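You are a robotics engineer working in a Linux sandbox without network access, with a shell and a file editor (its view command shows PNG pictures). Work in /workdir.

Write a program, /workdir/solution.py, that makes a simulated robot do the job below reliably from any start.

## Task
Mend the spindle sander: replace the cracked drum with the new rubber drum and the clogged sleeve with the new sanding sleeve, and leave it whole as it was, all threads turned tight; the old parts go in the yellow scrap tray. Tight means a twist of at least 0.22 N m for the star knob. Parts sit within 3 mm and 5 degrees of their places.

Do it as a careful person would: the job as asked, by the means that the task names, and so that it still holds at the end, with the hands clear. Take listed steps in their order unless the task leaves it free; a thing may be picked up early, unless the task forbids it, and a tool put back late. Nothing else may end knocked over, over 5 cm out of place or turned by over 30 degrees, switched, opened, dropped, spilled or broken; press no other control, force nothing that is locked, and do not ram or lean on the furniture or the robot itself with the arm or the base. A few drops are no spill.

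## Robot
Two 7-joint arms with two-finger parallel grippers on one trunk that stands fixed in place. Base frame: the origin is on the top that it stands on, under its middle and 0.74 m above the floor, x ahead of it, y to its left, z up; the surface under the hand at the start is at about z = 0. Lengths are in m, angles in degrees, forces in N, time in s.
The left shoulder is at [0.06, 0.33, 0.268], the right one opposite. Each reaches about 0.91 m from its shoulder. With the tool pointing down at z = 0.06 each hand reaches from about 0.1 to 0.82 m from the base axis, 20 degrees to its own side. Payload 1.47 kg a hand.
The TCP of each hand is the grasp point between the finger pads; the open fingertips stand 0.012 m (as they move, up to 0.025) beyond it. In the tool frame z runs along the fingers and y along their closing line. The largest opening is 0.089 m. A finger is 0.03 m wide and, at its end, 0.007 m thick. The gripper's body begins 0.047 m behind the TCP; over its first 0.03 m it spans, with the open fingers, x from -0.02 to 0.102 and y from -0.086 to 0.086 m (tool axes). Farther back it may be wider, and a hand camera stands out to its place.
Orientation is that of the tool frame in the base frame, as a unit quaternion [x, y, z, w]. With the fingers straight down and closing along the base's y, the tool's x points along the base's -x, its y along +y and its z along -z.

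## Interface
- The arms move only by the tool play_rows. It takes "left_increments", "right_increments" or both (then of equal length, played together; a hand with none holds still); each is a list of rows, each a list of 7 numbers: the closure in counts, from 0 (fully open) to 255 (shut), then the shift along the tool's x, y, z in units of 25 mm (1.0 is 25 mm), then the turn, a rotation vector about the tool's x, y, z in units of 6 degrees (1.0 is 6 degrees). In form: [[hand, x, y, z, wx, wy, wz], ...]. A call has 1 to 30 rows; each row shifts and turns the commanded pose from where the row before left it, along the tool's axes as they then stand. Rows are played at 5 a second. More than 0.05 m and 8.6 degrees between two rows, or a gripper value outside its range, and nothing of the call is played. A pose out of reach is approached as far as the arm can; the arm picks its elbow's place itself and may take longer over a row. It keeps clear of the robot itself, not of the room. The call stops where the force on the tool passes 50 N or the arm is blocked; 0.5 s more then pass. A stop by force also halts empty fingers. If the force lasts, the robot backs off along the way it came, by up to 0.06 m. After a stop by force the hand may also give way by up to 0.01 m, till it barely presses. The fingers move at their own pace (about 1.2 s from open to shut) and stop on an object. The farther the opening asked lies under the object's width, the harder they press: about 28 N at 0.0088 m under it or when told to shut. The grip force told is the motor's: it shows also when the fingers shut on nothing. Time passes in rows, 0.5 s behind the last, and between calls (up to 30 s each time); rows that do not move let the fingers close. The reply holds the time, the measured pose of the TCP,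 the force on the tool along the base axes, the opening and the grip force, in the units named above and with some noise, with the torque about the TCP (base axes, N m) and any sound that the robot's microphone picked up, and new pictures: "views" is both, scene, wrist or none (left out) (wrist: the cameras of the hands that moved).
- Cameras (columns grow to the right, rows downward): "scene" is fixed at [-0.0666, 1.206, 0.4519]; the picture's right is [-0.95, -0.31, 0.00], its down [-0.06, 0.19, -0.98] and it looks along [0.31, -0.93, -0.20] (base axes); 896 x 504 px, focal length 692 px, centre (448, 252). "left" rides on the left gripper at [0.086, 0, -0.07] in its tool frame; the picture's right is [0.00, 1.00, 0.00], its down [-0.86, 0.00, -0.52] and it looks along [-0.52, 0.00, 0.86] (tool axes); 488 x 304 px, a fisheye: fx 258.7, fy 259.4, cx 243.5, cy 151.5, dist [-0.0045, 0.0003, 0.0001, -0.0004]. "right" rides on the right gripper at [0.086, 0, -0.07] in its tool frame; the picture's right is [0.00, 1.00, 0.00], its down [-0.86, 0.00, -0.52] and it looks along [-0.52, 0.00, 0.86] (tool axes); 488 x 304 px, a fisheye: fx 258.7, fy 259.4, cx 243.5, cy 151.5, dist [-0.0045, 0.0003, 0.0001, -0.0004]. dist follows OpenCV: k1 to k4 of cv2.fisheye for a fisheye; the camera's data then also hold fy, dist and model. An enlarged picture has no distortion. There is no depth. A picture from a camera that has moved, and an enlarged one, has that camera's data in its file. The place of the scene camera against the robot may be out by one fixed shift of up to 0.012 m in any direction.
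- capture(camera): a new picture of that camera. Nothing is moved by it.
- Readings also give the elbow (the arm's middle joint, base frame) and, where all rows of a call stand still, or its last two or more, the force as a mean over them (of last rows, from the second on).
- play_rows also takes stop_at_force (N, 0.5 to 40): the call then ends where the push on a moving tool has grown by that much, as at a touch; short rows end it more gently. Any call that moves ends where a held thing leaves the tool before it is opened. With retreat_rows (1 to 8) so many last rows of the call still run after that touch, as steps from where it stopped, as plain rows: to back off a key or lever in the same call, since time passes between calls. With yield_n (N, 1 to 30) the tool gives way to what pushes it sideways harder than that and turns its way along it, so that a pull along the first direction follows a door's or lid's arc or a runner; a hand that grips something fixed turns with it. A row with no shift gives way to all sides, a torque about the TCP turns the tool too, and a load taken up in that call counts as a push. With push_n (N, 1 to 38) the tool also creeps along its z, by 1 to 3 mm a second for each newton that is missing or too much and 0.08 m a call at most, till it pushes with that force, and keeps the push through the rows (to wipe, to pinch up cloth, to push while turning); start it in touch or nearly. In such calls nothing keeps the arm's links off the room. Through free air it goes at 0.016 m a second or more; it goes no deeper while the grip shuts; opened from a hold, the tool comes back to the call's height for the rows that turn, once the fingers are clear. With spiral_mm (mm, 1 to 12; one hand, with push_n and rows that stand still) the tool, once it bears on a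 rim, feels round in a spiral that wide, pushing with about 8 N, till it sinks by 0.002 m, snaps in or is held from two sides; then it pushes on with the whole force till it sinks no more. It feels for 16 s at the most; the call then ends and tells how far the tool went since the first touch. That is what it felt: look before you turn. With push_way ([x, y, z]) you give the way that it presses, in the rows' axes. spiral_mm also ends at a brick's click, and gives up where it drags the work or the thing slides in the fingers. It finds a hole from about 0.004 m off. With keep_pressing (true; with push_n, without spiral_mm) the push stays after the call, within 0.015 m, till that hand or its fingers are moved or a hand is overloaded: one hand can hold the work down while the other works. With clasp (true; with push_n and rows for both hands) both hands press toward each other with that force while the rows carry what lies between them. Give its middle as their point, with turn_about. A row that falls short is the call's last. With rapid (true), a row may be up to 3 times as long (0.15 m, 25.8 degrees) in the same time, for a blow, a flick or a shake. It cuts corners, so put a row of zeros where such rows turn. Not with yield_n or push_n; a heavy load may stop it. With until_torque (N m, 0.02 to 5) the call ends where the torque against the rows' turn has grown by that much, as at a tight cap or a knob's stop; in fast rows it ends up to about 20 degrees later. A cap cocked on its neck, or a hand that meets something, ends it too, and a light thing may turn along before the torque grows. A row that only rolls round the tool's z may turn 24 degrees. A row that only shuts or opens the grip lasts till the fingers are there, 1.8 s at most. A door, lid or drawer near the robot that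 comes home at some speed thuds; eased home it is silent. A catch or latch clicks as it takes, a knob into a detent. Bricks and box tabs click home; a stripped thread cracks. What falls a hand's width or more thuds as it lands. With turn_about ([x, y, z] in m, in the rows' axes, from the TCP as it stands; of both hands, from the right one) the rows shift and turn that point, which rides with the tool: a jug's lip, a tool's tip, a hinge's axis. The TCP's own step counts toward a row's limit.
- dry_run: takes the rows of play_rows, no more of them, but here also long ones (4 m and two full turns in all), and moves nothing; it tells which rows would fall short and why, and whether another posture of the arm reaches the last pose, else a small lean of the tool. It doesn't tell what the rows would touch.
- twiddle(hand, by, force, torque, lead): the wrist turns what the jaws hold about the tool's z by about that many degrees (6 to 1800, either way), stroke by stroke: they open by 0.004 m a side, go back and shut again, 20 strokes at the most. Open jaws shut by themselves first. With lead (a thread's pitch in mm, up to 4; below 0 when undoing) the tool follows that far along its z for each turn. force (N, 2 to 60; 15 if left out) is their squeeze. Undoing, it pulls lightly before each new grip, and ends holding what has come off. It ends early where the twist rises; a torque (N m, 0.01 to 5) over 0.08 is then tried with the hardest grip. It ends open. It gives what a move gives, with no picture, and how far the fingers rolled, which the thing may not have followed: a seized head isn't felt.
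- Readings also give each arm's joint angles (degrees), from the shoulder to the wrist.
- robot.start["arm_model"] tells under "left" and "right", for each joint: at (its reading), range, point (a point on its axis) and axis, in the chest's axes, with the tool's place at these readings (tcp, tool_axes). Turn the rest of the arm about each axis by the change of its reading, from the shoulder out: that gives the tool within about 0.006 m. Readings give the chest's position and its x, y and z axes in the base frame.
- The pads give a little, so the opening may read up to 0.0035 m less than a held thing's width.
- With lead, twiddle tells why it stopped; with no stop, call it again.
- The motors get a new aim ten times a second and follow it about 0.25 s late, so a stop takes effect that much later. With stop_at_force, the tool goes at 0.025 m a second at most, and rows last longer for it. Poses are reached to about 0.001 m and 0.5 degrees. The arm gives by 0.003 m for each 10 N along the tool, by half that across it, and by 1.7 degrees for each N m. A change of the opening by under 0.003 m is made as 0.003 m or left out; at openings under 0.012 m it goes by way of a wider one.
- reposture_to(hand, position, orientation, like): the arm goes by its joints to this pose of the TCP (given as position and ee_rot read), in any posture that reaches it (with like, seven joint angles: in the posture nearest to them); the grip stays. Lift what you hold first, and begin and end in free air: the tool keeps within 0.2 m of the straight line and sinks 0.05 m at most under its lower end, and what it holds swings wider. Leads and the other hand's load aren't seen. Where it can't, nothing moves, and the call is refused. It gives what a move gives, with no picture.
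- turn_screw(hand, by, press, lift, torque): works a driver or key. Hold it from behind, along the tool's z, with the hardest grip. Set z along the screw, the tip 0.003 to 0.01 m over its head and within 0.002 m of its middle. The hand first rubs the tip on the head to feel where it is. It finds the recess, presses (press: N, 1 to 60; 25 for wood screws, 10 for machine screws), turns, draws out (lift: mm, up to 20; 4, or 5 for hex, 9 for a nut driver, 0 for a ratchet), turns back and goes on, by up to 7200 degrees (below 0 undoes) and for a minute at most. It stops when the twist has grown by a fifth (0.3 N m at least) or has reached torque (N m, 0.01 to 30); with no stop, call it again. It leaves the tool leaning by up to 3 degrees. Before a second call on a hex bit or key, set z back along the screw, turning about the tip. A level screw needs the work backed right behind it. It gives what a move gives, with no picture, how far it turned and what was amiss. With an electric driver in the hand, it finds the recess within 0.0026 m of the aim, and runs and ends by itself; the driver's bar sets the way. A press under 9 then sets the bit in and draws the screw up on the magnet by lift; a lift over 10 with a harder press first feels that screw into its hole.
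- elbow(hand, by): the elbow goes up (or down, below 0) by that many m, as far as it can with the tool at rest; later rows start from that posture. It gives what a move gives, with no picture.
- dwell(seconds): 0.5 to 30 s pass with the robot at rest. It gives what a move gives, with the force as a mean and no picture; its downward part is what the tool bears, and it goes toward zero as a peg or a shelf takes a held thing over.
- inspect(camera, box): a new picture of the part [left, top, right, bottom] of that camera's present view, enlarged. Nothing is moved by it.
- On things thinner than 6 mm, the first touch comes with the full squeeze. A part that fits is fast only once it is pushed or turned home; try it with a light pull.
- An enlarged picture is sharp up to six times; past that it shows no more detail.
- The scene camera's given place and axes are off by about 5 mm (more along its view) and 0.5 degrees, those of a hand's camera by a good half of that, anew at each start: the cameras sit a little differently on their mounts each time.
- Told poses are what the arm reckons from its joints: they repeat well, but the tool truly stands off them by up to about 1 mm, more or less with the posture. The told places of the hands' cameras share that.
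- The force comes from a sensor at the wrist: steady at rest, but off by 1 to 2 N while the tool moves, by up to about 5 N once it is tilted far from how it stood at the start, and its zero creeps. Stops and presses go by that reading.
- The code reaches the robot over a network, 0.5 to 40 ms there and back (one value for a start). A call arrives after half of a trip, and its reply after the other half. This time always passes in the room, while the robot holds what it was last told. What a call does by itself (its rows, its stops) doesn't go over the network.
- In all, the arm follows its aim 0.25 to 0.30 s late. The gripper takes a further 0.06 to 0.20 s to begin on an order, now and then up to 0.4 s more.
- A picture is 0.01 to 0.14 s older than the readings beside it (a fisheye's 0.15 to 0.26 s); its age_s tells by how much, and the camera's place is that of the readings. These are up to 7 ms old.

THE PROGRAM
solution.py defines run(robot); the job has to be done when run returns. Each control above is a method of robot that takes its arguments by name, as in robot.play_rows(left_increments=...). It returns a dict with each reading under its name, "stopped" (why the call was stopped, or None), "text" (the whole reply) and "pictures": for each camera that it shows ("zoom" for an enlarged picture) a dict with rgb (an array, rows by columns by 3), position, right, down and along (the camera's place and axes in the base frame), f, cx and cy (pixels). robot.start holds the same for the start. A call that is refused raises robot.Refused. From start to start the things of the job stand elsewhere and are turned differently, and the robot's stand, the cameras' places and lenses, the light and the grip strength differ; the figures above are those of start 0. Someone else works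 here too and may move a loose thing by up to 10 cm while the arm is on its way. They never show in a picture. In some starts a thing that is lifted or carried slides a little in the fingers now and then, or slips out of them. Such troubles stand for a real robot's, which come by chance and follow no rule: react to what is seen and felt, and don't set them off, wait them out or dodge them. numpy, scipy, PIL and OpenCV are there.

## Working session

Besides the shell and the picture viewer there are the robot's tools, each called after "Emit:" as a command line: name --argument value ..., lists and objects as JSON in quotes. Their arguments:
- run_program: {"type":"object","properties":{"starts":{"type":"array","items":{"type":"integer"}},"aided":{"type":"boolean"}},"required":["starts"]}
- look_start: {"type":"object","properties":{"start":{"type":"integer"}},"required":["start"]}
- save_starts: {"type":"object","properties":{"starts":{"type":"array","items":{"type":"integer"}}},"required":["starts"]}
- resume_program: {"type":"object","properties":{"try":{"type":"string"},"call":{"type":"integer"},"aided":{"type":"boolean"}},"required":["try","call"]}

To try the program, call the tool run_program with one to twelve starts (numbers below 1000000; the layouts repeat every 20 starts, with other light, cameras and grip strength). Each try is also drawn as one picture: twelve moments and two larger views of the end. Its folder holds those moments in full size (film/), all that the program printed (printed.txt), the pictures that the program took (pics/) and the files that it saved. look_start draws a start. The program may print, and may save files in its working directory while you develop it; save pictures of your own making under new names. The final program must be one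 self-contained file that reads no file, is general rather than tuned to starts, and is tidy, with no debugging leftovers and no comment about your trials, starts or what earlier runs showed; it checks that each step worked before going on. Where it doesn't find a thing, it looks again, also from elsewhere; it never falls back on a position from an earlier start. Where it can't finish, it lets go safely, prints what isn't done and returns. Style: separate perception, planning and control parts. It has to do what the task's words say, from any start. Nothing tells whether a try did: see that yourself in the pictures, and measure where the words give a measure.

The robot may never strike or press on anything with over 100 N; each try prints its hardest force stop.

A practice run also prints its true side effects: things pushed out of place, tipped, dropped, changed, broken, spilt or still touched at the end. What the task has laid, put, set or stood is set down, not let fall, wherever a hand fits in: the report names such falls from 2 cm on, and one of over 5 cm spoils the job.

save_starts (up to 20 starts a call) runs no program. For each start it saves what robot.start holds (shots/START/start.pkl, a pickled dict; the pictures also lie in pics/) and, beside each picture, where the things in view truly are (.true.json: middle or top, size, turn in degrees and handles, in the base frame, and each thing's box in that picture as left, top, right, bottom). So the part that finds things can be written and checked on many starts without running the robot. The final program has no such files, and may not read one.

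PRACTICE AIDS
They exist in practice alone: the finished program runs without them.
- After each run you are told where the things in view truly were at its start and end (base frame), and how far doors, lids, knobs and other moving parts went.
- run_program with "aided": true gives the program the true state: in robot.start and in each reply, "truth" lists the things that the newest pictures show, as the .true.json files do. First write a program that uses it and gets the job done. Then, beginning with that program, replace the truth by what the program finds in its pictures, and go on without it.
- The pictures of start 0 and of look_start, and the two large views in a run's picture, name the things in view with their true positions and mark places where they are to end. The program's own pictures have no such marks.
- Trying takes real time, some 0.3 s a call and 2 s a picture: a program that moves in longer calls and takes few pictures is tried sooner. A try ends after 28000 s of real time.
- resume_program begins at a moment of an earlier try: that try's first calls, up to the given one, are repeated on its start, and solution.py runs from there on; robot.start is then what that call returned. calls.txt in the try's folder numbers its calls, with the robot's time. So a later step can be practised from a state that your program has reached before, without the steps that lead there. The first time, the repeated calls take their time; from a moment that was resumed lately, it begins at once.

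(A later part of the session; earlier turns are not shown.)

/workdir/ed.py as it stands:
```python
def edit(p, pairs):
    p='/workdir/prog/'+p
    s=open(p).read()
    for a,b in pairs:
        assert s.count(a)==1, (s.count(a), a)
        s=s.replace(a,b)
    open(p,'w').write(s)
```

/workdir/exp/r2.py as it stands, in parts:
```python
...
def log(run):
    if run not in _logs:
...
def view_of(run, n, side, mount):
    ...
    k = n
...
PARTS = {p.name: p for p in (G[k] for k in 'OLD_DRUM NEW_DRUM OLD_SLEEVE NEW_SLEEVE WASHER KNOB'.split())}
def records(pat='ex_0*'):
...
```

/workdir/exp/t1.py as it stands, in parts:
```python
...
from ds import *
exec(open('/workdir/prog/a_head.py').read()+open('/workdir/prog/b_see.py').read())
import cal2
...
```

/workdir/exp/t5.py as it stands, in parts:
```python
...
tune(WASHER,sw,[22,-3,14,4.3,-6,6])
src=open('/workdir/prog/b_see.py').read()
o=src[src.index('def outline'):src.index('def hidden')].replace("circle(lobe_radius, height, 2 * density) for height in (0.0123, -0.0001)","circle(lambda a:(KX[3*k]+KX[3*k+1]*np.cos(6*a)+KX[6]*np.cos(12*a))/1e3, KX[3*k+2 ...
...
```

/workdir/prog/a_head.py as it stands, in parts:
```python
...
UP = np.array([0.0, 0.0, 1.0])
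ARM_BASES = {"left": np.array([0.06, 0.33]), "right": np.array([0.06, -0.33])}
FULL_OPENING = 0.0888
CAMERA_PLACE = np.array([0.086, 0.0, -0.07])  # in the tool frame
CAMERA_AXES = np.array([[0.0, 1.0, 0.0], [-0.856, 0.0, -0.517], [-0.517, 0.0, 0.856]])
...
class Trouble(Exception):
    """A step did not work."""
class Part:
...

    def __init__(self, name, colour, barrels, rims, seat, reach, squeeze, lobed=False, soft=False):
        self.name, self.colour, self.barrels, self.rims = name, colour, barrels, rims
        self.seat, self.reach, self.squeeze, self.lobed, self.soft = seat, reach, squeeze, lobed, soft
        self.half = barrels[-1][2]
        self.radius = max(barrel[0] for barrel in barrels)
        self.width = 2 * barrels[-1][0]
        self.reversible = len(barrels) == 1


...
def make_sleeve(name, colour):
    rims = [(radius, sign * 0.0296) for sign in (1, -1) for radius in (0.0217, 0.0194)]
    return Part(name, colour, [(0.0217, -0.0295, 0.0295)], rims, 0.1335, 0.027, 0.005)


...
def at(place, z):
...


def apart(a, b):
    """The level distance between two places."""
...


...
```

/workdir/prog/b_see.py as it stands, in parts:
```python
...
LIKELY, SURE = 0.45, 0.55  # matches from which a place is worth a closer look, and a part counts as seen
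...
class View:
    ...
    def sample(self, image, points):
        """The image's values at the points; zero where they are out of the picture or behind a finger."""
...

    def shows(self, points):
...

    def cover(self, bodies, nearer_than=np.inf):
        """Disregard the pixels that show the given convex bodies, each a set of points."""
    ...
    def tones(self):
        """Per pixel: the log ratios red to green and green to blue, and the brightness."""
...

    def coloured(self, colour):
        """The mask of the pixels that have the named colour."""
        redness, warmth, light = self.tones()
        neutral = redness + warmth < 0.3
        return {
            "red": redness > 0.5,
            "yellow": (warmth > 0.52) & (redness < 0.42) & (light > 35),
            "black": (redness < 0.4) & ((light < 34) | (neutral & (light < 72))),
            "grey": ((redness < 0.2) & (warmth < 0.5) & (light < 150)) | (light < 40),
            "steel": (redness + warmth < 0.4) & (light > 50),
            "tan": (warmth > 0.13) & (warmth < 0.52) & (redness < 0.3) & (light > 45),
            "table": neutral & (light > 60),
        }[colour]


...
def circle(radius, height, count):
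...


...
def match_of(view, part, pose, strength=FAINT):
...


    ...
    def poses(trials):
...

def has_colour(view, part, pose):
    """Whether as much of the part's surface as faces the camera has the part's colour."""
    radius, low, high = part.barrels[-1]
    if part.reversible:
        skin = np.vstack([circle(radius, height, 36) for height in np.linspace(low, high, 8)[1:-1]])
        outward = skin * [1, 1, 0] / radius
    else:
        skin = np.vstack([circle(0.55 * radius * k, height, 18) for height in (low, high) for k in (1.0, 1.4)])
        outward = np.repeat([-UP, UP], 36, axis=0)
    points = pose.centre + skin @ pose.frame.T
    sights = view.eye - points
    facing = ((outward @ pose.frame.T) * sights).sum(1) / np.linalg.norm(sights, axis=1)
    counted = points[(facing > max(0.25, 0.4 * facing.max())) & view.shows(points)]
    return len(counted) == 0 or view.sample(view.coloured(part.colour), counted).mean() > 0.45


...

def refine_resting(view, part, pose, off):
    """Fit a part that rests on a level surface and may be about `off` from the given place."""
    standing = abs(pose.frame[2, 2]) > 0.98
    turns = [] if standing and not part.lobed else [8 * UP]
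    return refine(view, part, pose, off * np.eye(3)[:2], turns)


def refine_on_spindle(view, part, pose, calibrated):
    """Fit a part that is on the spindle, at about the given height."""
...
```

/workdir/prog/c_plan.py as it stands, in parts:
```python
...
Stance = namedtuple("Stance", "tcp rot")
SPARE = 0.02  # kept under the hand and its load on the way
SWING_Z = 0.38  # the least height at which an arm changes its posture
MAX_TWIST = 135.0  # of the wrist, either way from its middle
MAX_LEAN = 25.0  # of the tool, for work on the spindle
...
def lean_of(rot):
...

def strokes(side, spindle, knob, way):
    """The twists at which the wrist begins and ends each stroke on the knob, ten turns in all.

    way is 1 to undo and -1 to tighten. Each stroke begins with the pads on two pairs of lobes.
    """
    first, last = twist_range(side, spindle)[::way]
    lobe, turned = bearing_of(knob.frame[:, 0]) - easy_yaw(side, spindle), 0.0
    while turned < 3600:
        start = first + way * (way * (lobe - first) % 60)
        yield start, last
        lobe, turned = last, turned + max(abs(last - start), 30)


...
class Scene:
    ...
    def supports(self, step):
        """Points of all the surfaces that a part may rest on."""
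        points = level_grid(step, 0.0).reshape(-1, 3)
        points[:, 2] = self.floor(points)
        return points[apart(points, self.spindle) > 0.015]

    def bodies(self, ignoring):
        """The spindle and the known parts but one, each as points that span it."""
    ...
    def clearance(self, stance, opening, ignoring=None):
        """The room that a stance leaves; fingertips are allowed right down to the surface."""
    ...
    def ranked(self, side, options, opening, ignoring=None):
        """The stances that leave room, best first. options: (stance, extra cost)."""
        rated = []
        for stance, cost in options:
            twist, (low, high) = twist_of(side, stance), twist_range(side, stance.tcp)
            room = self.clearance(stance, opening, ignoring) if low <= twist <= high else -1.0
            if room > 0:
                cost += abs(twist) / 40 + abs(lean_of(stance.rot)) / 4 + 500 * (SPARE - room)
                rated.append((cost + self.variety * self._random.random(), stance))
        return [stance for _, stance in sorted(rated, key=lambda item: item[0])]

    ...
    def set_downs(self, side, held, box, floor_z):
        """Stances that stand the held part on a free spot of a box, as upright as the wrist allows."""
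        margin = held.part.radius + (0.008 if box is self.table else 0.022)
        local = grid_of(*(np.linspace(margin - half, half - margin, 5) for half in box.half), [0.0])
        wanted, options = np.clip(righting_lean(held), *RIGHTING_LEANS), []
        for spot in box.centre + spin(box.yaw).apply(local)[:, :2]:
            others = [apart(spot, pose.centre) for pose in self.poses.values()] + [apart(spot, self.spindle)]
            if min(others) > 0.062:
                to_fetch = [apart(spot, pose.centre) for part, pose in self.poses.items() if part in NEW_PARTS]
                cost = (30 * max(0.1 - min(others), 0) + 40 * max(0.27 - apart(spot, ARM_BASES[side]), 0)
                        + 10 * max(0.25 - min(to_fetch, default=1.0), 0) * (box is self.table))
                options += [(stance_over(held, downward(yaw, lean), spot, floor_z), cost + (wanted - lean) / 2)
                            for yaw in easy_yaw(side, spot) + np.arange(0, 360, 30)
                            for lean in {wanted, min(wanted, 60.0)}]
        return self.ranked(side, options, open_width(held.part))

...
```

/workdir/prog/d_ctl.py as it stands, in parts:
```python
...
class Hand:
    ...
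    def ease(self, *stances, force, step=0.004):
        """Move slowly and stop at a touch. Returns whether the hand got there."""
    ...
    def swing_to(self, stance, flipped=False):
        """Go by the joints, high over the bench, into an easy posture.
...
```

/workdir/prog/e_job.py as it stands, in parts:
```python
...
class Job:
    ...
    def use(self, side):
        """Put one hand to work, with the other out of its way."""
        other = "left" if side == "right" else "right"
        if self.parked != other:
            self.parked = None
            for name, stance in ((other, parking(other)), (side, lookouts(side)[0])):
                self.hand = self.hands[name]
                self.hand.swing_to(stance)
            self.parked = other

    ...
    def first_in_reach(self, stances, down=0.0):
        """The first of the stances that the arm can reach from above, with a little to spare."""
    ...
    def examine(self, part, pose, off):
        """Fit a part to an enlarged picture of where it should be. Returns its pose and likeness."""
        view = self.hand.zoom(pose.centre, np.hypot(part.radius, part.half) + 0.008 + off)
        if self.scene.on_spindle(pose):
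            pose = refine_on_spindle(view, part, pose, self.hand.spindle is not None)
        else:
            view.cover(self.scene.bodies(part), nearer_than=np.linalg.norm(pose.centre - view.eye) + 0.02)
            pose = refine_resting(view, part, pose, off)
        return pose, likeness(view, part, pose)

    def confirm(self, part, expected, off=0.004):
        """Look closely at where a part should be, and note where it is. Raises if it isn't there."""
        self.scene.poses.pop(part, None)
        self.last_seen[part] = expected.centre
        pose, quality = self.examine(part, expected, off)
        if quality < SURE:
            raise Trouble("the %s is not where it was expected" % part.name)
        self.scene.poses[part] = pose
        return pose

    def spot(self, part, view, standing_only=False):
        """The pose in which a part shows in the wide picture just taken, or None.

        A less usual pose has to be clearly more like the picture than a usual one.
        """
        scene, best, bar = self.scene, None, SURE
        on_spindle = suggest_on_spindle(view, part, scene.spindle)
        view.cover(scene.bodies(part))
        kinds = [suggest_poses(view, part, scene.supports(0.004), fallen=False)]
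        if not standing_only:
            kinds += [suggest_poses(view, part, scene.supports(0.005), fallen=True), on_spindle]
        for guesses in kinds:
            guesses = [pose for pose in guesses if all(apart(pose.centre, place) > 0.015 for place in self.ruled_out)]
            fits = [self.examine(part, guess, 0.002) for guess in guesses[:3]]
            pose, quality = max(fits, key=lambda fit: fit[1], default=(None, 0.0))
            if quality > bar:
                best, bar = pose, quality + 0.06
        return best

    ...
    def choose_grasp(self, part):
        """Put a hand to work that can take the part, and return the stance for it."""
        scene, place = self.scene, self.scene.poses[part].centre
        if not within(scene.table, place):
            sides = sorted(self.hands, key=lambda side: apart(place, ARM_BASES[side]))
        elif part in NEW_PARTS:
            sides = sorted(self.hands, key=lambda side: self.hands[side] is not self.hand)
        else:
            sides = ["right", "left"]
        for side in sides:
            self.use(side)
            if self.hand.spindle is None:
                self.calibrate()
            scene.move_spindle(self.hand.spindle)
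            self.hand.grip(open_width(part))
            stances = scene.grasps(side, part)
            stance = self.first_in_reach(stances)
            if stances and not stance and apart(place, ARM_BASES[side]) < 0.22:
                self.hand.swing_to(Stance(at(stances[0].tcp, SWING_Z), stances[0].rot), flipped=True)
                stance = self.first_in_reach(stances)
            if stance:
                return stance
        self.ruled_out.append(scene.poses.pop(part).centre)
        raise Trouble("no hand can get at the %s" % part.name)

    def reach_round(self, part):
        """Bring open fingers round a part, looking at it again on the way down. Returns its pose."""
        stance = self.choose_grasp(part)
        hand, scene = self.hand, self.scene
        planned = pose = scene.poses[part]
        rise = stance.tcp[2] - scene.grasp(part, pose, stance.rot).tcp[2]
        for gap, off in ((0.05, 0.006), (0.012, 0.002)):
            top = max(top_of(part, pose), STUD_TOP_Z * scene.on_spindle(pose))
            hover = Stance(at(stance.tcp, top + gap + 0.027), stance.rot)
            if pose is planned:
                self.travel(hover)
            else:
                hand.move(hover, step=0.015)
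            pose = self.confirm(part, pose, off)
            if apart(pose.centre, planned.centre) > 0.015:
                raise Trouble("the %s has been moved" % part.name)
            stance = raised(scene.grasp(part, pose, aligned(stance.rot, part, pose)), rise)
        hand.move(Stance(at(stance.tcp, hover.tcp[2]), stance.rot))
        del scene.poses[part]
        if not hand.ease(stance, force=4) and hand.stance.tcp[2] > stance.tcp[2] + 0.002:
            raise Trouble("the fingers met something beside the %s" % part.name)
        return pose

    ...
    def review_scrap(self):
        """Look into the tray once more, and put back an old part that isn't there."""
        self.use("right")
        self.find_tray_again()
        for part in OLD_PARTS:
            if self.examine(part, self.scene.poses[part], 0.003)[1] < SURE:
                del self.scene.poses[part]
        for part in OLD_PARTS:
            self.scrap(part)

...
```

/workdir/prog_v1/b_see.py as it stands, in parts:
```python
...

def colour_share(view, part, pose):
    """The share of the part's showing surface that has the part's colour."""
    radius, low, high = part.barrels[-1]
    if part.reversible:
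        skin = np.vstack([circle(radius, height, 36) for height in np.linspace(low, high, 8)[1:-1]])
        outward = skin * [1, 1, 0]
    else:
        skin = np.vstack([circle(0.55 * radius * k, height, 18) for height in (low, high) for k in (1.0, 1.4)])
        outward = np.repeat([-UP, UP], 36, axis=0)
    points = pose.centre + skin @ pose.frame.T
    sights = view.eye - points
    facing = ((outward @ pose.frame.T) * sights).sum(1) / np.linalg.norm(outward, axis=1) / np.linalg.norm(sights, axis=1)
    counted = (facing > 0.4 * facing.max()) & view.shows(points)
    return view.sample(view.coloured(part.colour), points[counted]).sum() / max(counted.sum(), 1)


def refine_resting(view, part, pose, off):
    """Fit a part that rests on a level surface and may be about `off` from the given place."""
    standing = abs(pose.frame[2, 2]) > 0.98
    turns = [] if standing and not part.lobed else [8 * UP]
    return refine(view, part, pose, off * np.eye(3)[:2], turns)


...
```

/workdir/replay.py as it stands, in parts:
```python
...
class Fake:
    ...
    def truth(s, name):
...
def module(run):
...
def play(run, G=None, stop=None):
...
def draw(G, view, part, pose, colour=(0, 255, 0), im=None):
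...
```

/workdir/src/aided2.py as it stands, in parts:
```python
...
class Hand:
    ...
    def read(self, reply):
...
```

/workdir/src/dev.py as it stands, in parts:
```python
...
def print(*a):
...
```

View /workdir/exp/o.png

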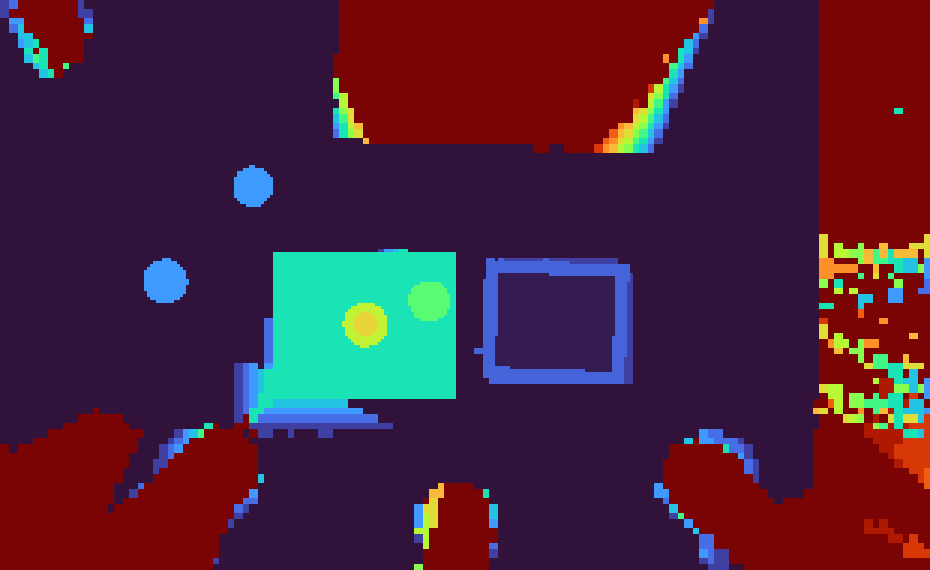

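```bash
cd /workdir; cat > exp/q2.py <<'EOF'
"""Replay a run and list the examine() results; draws those given."""
import sys; sys.path.insert(0,'/workdir')
import replay, numpy as np, cv2, pickle
def collect(run, stop=None):
    G=replay.module(run); G['print']=lambda *a:None; out=[]
    like=G['likeness']
    def likeness(view,part,pose):
        q=like(view,part,pose)
        if 'dist' not in view.picture:
            t=G['ROBOT'].truth(part.name)
            out.append(dict(run=run,n=G['ROBOT'].n,part=part.name,q=q,m=G['match_of'](view,part,pose),err=np.linalg.norm(pose.centre-t['centre'])*1000 if t else -1,view=view,pose=pose,p=part))
        return q
    G['likeness']=likeness
    replay.play(run,G,stop)
    return G,out
def sheet(G,rs,path='/workdir/exp/o.png',cols=4,size=320):
    ims=[]
    for r in rs:
        im=cv2.resize(replay.draw(G,r['view'],r['p'],r['pose']),(size,size),interpolation=cv2.INTER_AREA)
        cv2.putText(im,'#%d q%.2f m%.2f e%.1f'%(r['n'],r['q'],r['m'],r['err']),(3,14),0,0.5,(255,255,0),1); cv2.putText(im,r['part'],(3,30),0,0.5,(255,255,0),1); ims.append(im)
    while len(ims)%cols: ims.append(ims[0]*0)
    cv2.imwrite(path,np.vstack([np.hstack(ims[i:i+cols]) for i in range(0,len(ims),cols)])[...,::-1])
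if __name__=='__main__':
    G,out=collect(sys.argv[1],int(sys.argv[3]))
    rs=[r for r in out if r['n']>=int(sys.argv[2])]
    sheet(G,rs[:16])
EOF
python3 exp/q2.py 020_start68 40 66
```

```text
(no output)
```

View /workdir/exp/o.png

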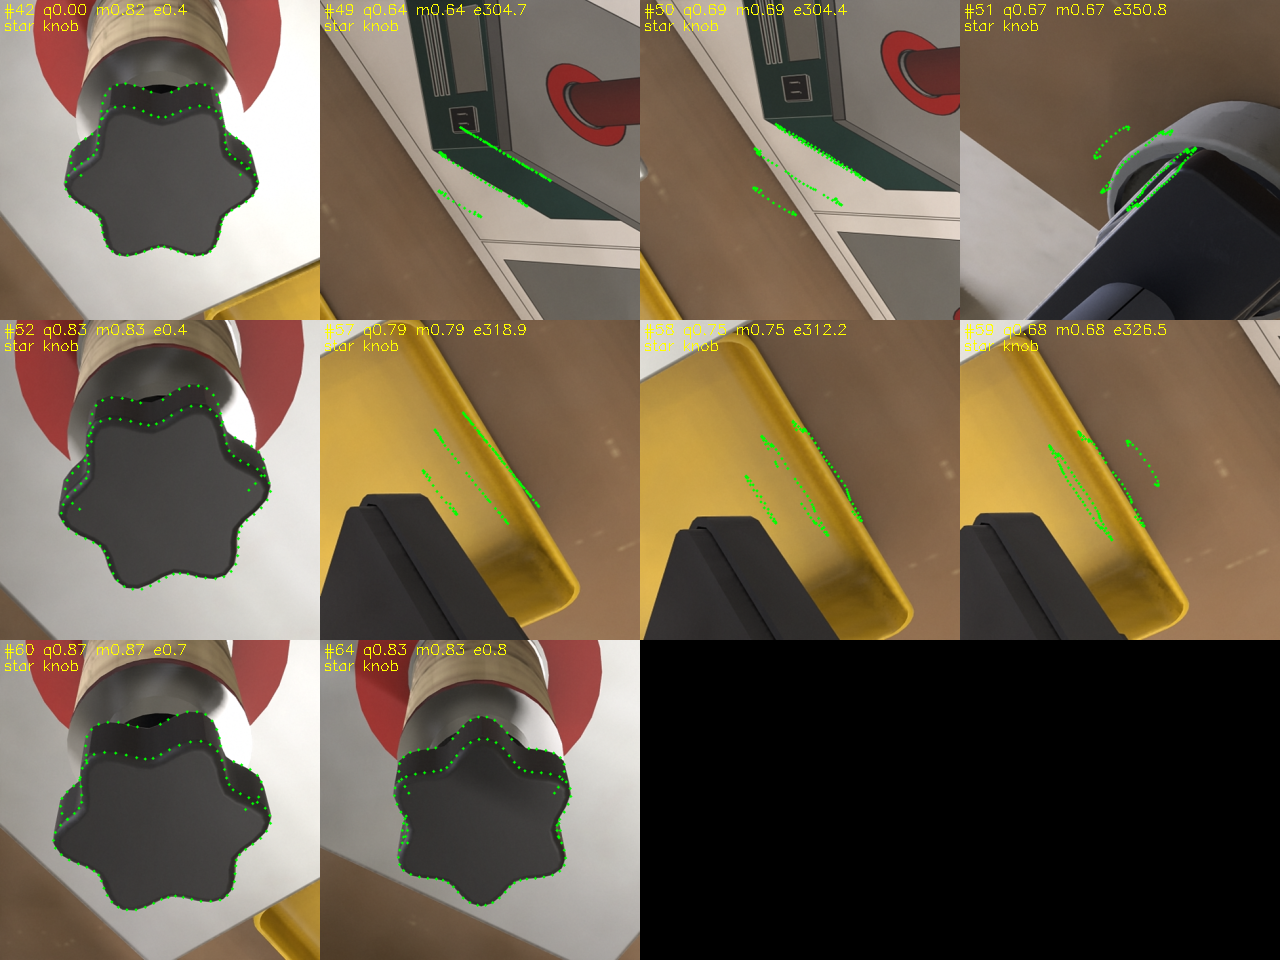

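```bash
cd /workdir; python3 - <<'EOF'
from ed import edit
s=open('prog/b_see.py').read()
a=s.index('def has_colour('); b=s.index('def refine_resting(')
s=s[:a]+'''def colour_share(view, part, pose):
    """The share of the part's surface, as the camera sees it, that has the part's colour."""
    radius, low, high = part.barrels[-1]
    skin = np.vstack([circle(radius - 0.002 * part.lobed, z, 36) for z in np.linspace(low, high, 8)[1:-1]])
    outward, areas = skin * [1, 1, 0] / radius, np.full(len(skin), 2 * (high - low) / len(skin))
    if not part.hollow:
        faces = np.vstack([circle(k * radius, z, 18) for z in (low, high) for k in (0.55, 0.77)])
        skin, outward = np.vstack([skin, faces]), np.vstack([outward, np.repeat([-UP, UP], 36, axis=0)])
        areas = np.r_[areas, np.full(len(faces), radius / 36)]
    points = pose.centre + skin @ pose.frame.T
    sights = view.eye - points
    facing = ((outward @ pose.frame.T) * sights).sum(1) / np.linalg.norm(sights, axis=1)
    weights = areas * facing * (facing > 0.25) * view.shows(points)
    return np.average(view.sample(view.coloured(part.colour), points), weights=weights) if weights.any() else 1.0


def likeness(view, part, pose):
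    """The part's match in a pose, or zero if the colour there is not its own."""
    return match_of(view, part, pose) * (colour_share(view, part, pose) > 0.45)


'''+s[b:]
open('prog/b_see.py','w').write(s)
edit('a_head.py', [
('reach, squeeze, lobed=False, soft=False):','reach, squeeze, lobed=False, soft=False, hollow=False):'),
('''        self.seat, self.reach, self.squeeze, self.lobed, self.soft = seat, reach, squeeze, lobed, soft
''','''        self.seat, self.reach, self.squeeze = seat, reach, squeeze
        self.lobed, self.soft, self.hollow = lobed, soft, hollow
'''),
('0.1335, 0.027, 0.005)','0.1335, 0.027, 0.005, hollow=True)')])
EOF
cat > exp/q3.py <<'EOF'
# colour statistics of true fits
import sys; sys.path.insert(0,'/workdir')
import q2, pickle, numpy as np
for run in sys.argv[1:]:
    G,out=q2.collect(run)
    keep=[dict(run=run,n=r['n'],part=r['part'],q=r['q'],c=0,err=r['err'],fit=tuple(r['pose']),side='left' if G['ROBOT'].log[r['n']][2]['camera']=='left' else 'right',mount=None) for r in out]
    for k in keep: k['mount']=G['JOB'].hands[k['side']].mount
    pickle.dump(keep,open('/workdir/exp/ex_%s.pkl'%run,'wb'))
EOF
cd exp; (python3 q3.py 017_start30 017_start32 017_start47 017_start54 020_start37 020_start61 &  python3 q3.py 020_start62 020_start63 020_start64 020_start65 020_start66 020_start68; wait) 2>&1 | tail -5
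cat > q4.py <<'EOF'
from r2 import *
R=[r for r in records() if 0<=r['err']<3]
import collections
S=collections.defaultdict(list)
for r in R:
    v=view_of(r['run'],r['n'],r['side'],r['mount']); p=PARTS[r['part']]; pose=G['Pose'](*r['fit'])
    c=G['colour_share'](v,p,pose)
    top=pose.centre+G['circle'](0.6*p.barrels[-1][0],p.half,12)@pose.frame.T
    red,warm,light=v.tones()
    S[p.name].append((c,np.median(v.sample(light,top)),np.median(v.sample(red+warm,top)),r['run'][9:],r['n']))
for k,v in S.items():
    a=np.array([x[:3] for x in v]); print(k,len(v),'share',np.round(np.percentile(a[:,0],[0,2,10,50]),2),'light',np.round(np.percentile(a[:,1],[0,10,50,90,100])),'tint',np.round(np.percentile(a[:,2],[0,50,100]),2),[(x[3],x[4],round(float(x[0]),2)) for x in sorted(v)[:4]])
EOF
python3 q4.py
```

```text
Still running in the background as job /tmp/bash_jobs.1000/960f56b56f51 (pid 4261).
```

```bash
cd /workdir; ps aux --sort=-%cpu | head -5 | cut -c1-200; ls -la exp/ex_0[12][07]*; free -m; cat /tmp/bash_jobs.1000/960f56b56f51/std*
```

```text
USER       PID %CPU %MEM    VSZ   RSS TTY      STAT START   TIME COMMAND
root        48 11.2  0.0      0     0 ?        S    18:16  19:56 [kswapd0]
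root        47  0.4  0.0      0     0 ?        I<   18:16   0:43 [kworker/1:1H-kblockd]
-rw-r--r-- 1 agent agent  8381 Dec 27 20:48 exp/ex_017_start30.pkl
-rw-r--r-- 1 agent agent  8134 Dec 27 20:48 exp/ex_017_start32.pkl
-rw-r--r-- 1 agent agent 11437 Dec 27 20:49 exp/ex_017_start47.pkl
-rw-r--r-- 1 agent agent  8607 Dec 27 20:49 exp/ex_017_start54.pkl
-rw-r--r-- 1 agent agent  7902 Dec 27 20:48 exp/ex_020_start62.pkl
-rw-r--r-- 1 agent agent  8375 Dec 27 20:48 exp/ex_020_start63.pkl
-rw-r--r-- 1 agent agent  9087 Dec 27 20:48 exp/ex_020_start64.pkl
               total        used        free      shared  buff/cache   available
Mem:            3987        2015        2030          13         129        1971
Swap:              0           0           0
```

```bash
cd /workdir/exp; kill -- -$(cat /tmp/bash_jobs.1000/960f56b56f51/pid); sed -i 's/def collect(run, stop=None):/def collect(run, stop=None, keep=True):/; s/view=view,pose=pose/view=view if keep else None,pose=pose/' q2.py; sed -i 's/q2.collect(run)/q2.collect(run,keep=False)/' q3.py
for r in 020_start37 020_start61 020_start65 020_start66 020_start68; do timeout 100 python3 q3.py $r; done
cat > q4.py <<'EOF'
from r2 import *
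R=[r for r in records() if 0<=r['err']<3]
import collections
S=collections.defaultdict(list)
for r in R:
    v=view_of(r['run'],r['n'],r['side'],r['mount']); p=PARTS[r['part']]; pose=G['Pose'](*r['fit'])
    c=G['colour_share'](v,p,pose)
    top=pose.centre+G['circle'](0.6*p.barrels[-1][0],p.half,12)@pose.frame.T
    red,warm,light=v.tones()
    S[p.name].append((c,np.median(v.sample(light,top)),np.median(v.sample(red+warm,top)),r['run'][9:],r['n']))
for k,v in S.items():
    a=np.array([x[:3] for x in v]); print(k,len(v),'share',np.round(np.percentile(a[:,0],[0,2,10,50]),2),'light',np.round(np.percentile(a[:,1],[0,10,50,90,100])),'tint',np.round(np.percentile(a[:,2],[0,50,100]),2),[(x[3],x[4],round(float(x[0]),2)) for x in sorted(v)[:4]])
EOF
timeout 300 python3 q4.py
```

```text
star knob 200 share [0.17 0.85 0.99 1.  ] light [31. 37. 47. 60. 79.] tint [-0.15  0.03  0.12] [('68', 42, 0.17), ('68', 148, 0.64), ('68', 52, 0.65), ('66', 277, 0.72)]
clamp washer 169 share [0.96 0.99 1.   1.  ] light [ 82.  95. 159. 207. 258.] tint [-0.15  0.04  0.15] [('65', 426, 0.96), ('54', 262, 0.97), ('61', 259, 0.98), ('37', 282, 0.98)]
clogged sleeve 92 share [0.56 0.57 0.67 1.  ] light [ 17.  22.  57.  84. 103.] tint [-0.02  0.18  1.11] [('32', 161, 0.56), ('37', 172, 0.56), ('65', 169, 0.57), ('61', 169, 0.57)]
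cracked drum 95 share [0.92 0.92 0.94 1.  ] light [ 53.  62.  75.  97. 129.] tint [-0.02  0.11  0.23] [('47', 190, 0.92), ('25', 162, 0.92), ('68', 191, 0.92), ('65', 173, 0.93)]
new rubber drum 76 share [0.54 0.75 0.92 1.  ] light [24. 35. 41. 52. 67.] tint [-0.13 -0.01  0.15] [('32', 217, 0.54), ('32', 215, 0.61), ('29', 215, 0.9), ('68', 244, 0.91)]
new sanding sleeve 95 share [0.96 1.   1.   1.  ] light [15. 26. 33. 41. 62.] tint [-0.13  0.66  0.89] [('32', 240, 0.96), ('32', 238, 0.98), ('54', 17, 1.0), ('34', 236, 1.0)]
```

```bash
cd /workdir; python3 - <<'EOF'
from ed import edit
edit('b_see.py', [
('((light < 34) | (neutral & (light < 72)))','((light < 42) | (neutral & (light < 95)))'),
('(colour_share(view, part, pose) > 0.45)','(colour_share(view, part, pose) > 0.4)')])
edit('a_head.py', [('FULL_OPENING = 0.0888\n','''SHOULDER_Z = 0.268
FULL_OPENING = 0.0888
''')])
edit('c_plan.py', [
('''def strokes(''','''def other_side(side):
    return "left" if side == "right" else "right"


def wrist_gap(side, stance):
    """How far the wrist is from the shoulder. Under FOLDED_GAP the elbow cannot fold far enough."""
    return np.linalg.norm(stance.tcp - stance.rot.apply([0, 0, 0.247]) - at(ARM_BASES[side], SHOULDER_Z))


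def strokes('''),
('''MAX_TWIST = 135.0''','''FOLDED_GAP = 0.205  # the least distance from shoulder to wrist, unless the wrist is flipped
ELBOW_ROOM = 0.245  # kept between the tool and the other arm's base
MAX_TWIST = 135.0'''),
('''        return points[apart(points, self.spindle) > 0.015]
''','''        feet = [np.zeros(2), *ARM_BASES.values()]
        return points[(apart(points, self.spindle) > 0.015) & np.all([apart(points, foot) > 0.07 for foot in feet], 0)]
'''),
('''            room = self.clearance(stance, opening, ignoring) if low <= twist <= high else -1.0
            if room > 0:
                cost += abs(twist) / 40 + abs(lean_of(stance.rot)) / 4 + 500 * (SPARE - room)
                rated.append((cost + self.variety * self._random.random(), stance))
''','''            elbow_room = apart(stance.tcp, ARM_BASES[other_side(side)]) - ELBOW_ROOM
            room = self.clearance(stance, opening, ignoring) if low <= twist <= high and elbow_room > 0 else -1.0
            if room > 0:
                cost += (abs(twist) / 40 + abs(lean_of(stance.rot)) / 4 + 500 * (SPARE - room)
                         + 100 * max(0.24 - wrist_gap(side, stance), 0) + 30 * max(0.07 - elbow_room, 0))
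                rated.append((cost + self.variety * self._random.random(), stance))
'''),
('''                cost = (30 * max(0.1 - min(others), 0) + 40 * max(0.27 - apart(spot, ARM_BASES[side]), 0)
                        + 10 * max(0.25 - min(to_fetch, default=1.0), 0) * (box is self.table))
''','''                cost = 30 * max(0.1 - min(others), 0) + 10 * max(0.25 - min(to_fetch, default=1.0), 0)
'''),
])
edit('e_job.py', [
('''        other = "left" if side == "right" else "right"
''','''        other = other_side(side)
'''),
('''            stance = self.first_in_reach(stances)
            if stances and not stance and apart(place, ARM_BASES[side]) < 0.22:
                self.hand.swing_to(Stance(at(stances[0].tcp, SWING_Z), stances[0].rot), flipped=True)
                stance = self.first_in_reach(stances)
''','''            close_in = [stance for stance in stances if wrist_gap(side, stance) < FOLDED_GAP]
            stance = self.first_in_reach([stance for stance in stances if wrist_gap(side, stance) >= FOLDED_GAP])
            if close_in and not stance:
                self.hand.swing_to(Stance(at(close_in[0].tcp, SWING_Z), close_in[0].rot), flipped=True)
                stance = self.first_in_reach(close_in)
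'''),
('''        """Fit a part to an enlarged picture of where it should be. Returns its pose and likeness."""''',
 '''        """Fit a part to an enlarged picture of where it should be. Returns the picture and the pose."""'''),
('''            pose = refine_on_spindle(view, part, pose, self.hand.spindle is not None)
        else:
            view.cover(self.scene.bodies(part), nearer_than=np.linalg.norm(pose.centre - view.eye) + 0.02)
            pose = refine_resting(view, part, pose, off)
        return pose, likeness(view, part, pose)
''','''            return view, refine_on_spindle(view, part, pose, self.hand.spindle is not None)
        view.cover(self.scene.bodies(part), nearer_than=np.linalg.norm(pose.centre - view.eye) + 0.02)
        return view, refine_resting(view, part, pose, off)
'''),
('''        pose, quality = self.examine(part, expected, off)
        if quality < SURE:
''','''        view, pose = self.examine(part, expected, off)
        if match_of(view, part, pose) < SURE:
'''),
('''            pose, quality = max(fits, key=lambda fit: fit[1], default=(None, 0.0))
''','''            quality, pose = max(((likeness(close, part, pose), pose) for close, pose in fits),
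                                key=lambda fit: fit[0], default=(0.0, None))
'''),
('''            if self.examine(part, self.scene.poses[part], 0.003)[1] < SURE:
''','''            view, pose = self.examine(part, self.scene.poses[part], 0.003)
            if match_of(view, part, pose) < SURE:
'''),
('''        if not hand.ease(stance, force=4) and hand.stance.tcp[2] > stance.tcp[2] + 0.002:
            raise Trouble("the fingers met something beside the %s" % part.name)
''','''        if not hand.ease(stance, force=4) and hand.stance.tcp[2] > stance.tcp[2] + 0.002:
            raise Trouble("the fingers did not get down round the %s (%s)" % (part.name, hand.hitch))
'''),
])
EOF
./build.sh dev; cat troubles.py; grep -n "sleeve" runs/020_start66/log.txt | sed -n '14,30p' | cut -c1-150
```

```text
1655 solution.py
"""List what the world did in runs: moves of loose things, slides and slips in the fingers."""
import sys, pickle, glob, numpy as np
from scipy.spatial.transform import Rotation
for path in sorted(sum((glob.glob('/workdir/runs/%s*/log.pkl' % a) for a in sys.argv[1:]), [])):
    L = pickle.load(open(path, 'rb')); out = []; last = {}; intool = {}; state = None
    for n, name, kw, tag, d, tr in L:
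        if 'left_position' in d: state = d
        if d.get('stopped') and 'left the tool' in d['stopped']: out.append('#%d SLIP' % n)
        if d.get('heard'): out.append('#%d heard %s' % (n, d['heard']))
        for t in d.get('truth', []):
            if 'centre' not in t or 'board' in t['name']: continue
            c = np.array(t['centre']); k = t['name']; holder = None
            for side in ('left', 'right'):
                R = Rotation.from_quat(state[side + '_ee_rot']); loc = R.inv().apply(c - state[side + '_position'])
                if state[side + '_grasp_force'] > 3 and np.linalg.norm(loc) < 0.045 and abs(loc[1]) < 0.005: holder = side; break
            if holder and not (np.linalg.norm(c[:2] - last.get('S', c)[:2]) < 0.003 and c[2] < 0.2):
                if k in intool and (np.abs(loc - intool[k][0]).max() > 0.0025 or abs(t['tilt'] - intool[k][1]) > 3):
                    out.append('#%d slide %s %s tilt %s->%s' % (n, k, np.round(1000 * (loc - intool[k][0]), 1), intool[k][1], t['tilt']))
                intool[k] = (loc, t['tilt'])
            elif not holder:
                if k in last and not last[k][1] and np.linalg.norm(c - last[k][0]) > 0.004:
                    out.append('#%d moved %s %s -> %s tilt %s' % (n, k, last[k][0].tolist(), c.tolist(), t['tilt']))
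                intool.pop(k, None)
            if k == 'star knob': last.setdefault('S', c)
            last[k] = (c, holder)
    print(path.split('/')[-2], '; '.join(out))
```

```bash
cd /workdir && ls && wc -l prog/*.py && cat build.sh && cat lg.sh
```

```text
__pycache__
build.sh
ds.py
ed.py
exp
lg.sh
lib0.py
mont.py
pics
prog
prog_v1
replay.py
runs
shots
solution.py
src
start0
tbl.py
troubles.py
  148 prog/a_head.py
  468 prog/b_see.py
  306 prog/c_plan.py
  151 prog/d_ctl.py
  532 prog/e_job.py
 1605 total
#!/bin/sh
# usage: build.sh [dev] [extra.py]
cd /workdir
cat prog/[a-e]_*.py > solution.py
if [ "$1" = dev ]; then cat src/dev.py >> solution.py; fi
if [ -n "$2" ]; then cat "$2" >> solution.py; fi
python3 -m py_compile solution.py && wc -l solution.py
#!/bin/sh
# compact log: lg.sh run [from to]
sed -n "${2:-1},${3:-100000}p" /workdir/runs/$1/log.txt | sed -e 's/play_ro//; s/stopped in row/STOP/; s/(\(left\|right\) hand): the force on the tool changed.*//; s/{.stop_at_force.: \([0-9]*\)}/f\1/; s/J\[[^]]*\]//; s/, /,/g; s/  */ /g' | cut -c1-200
```

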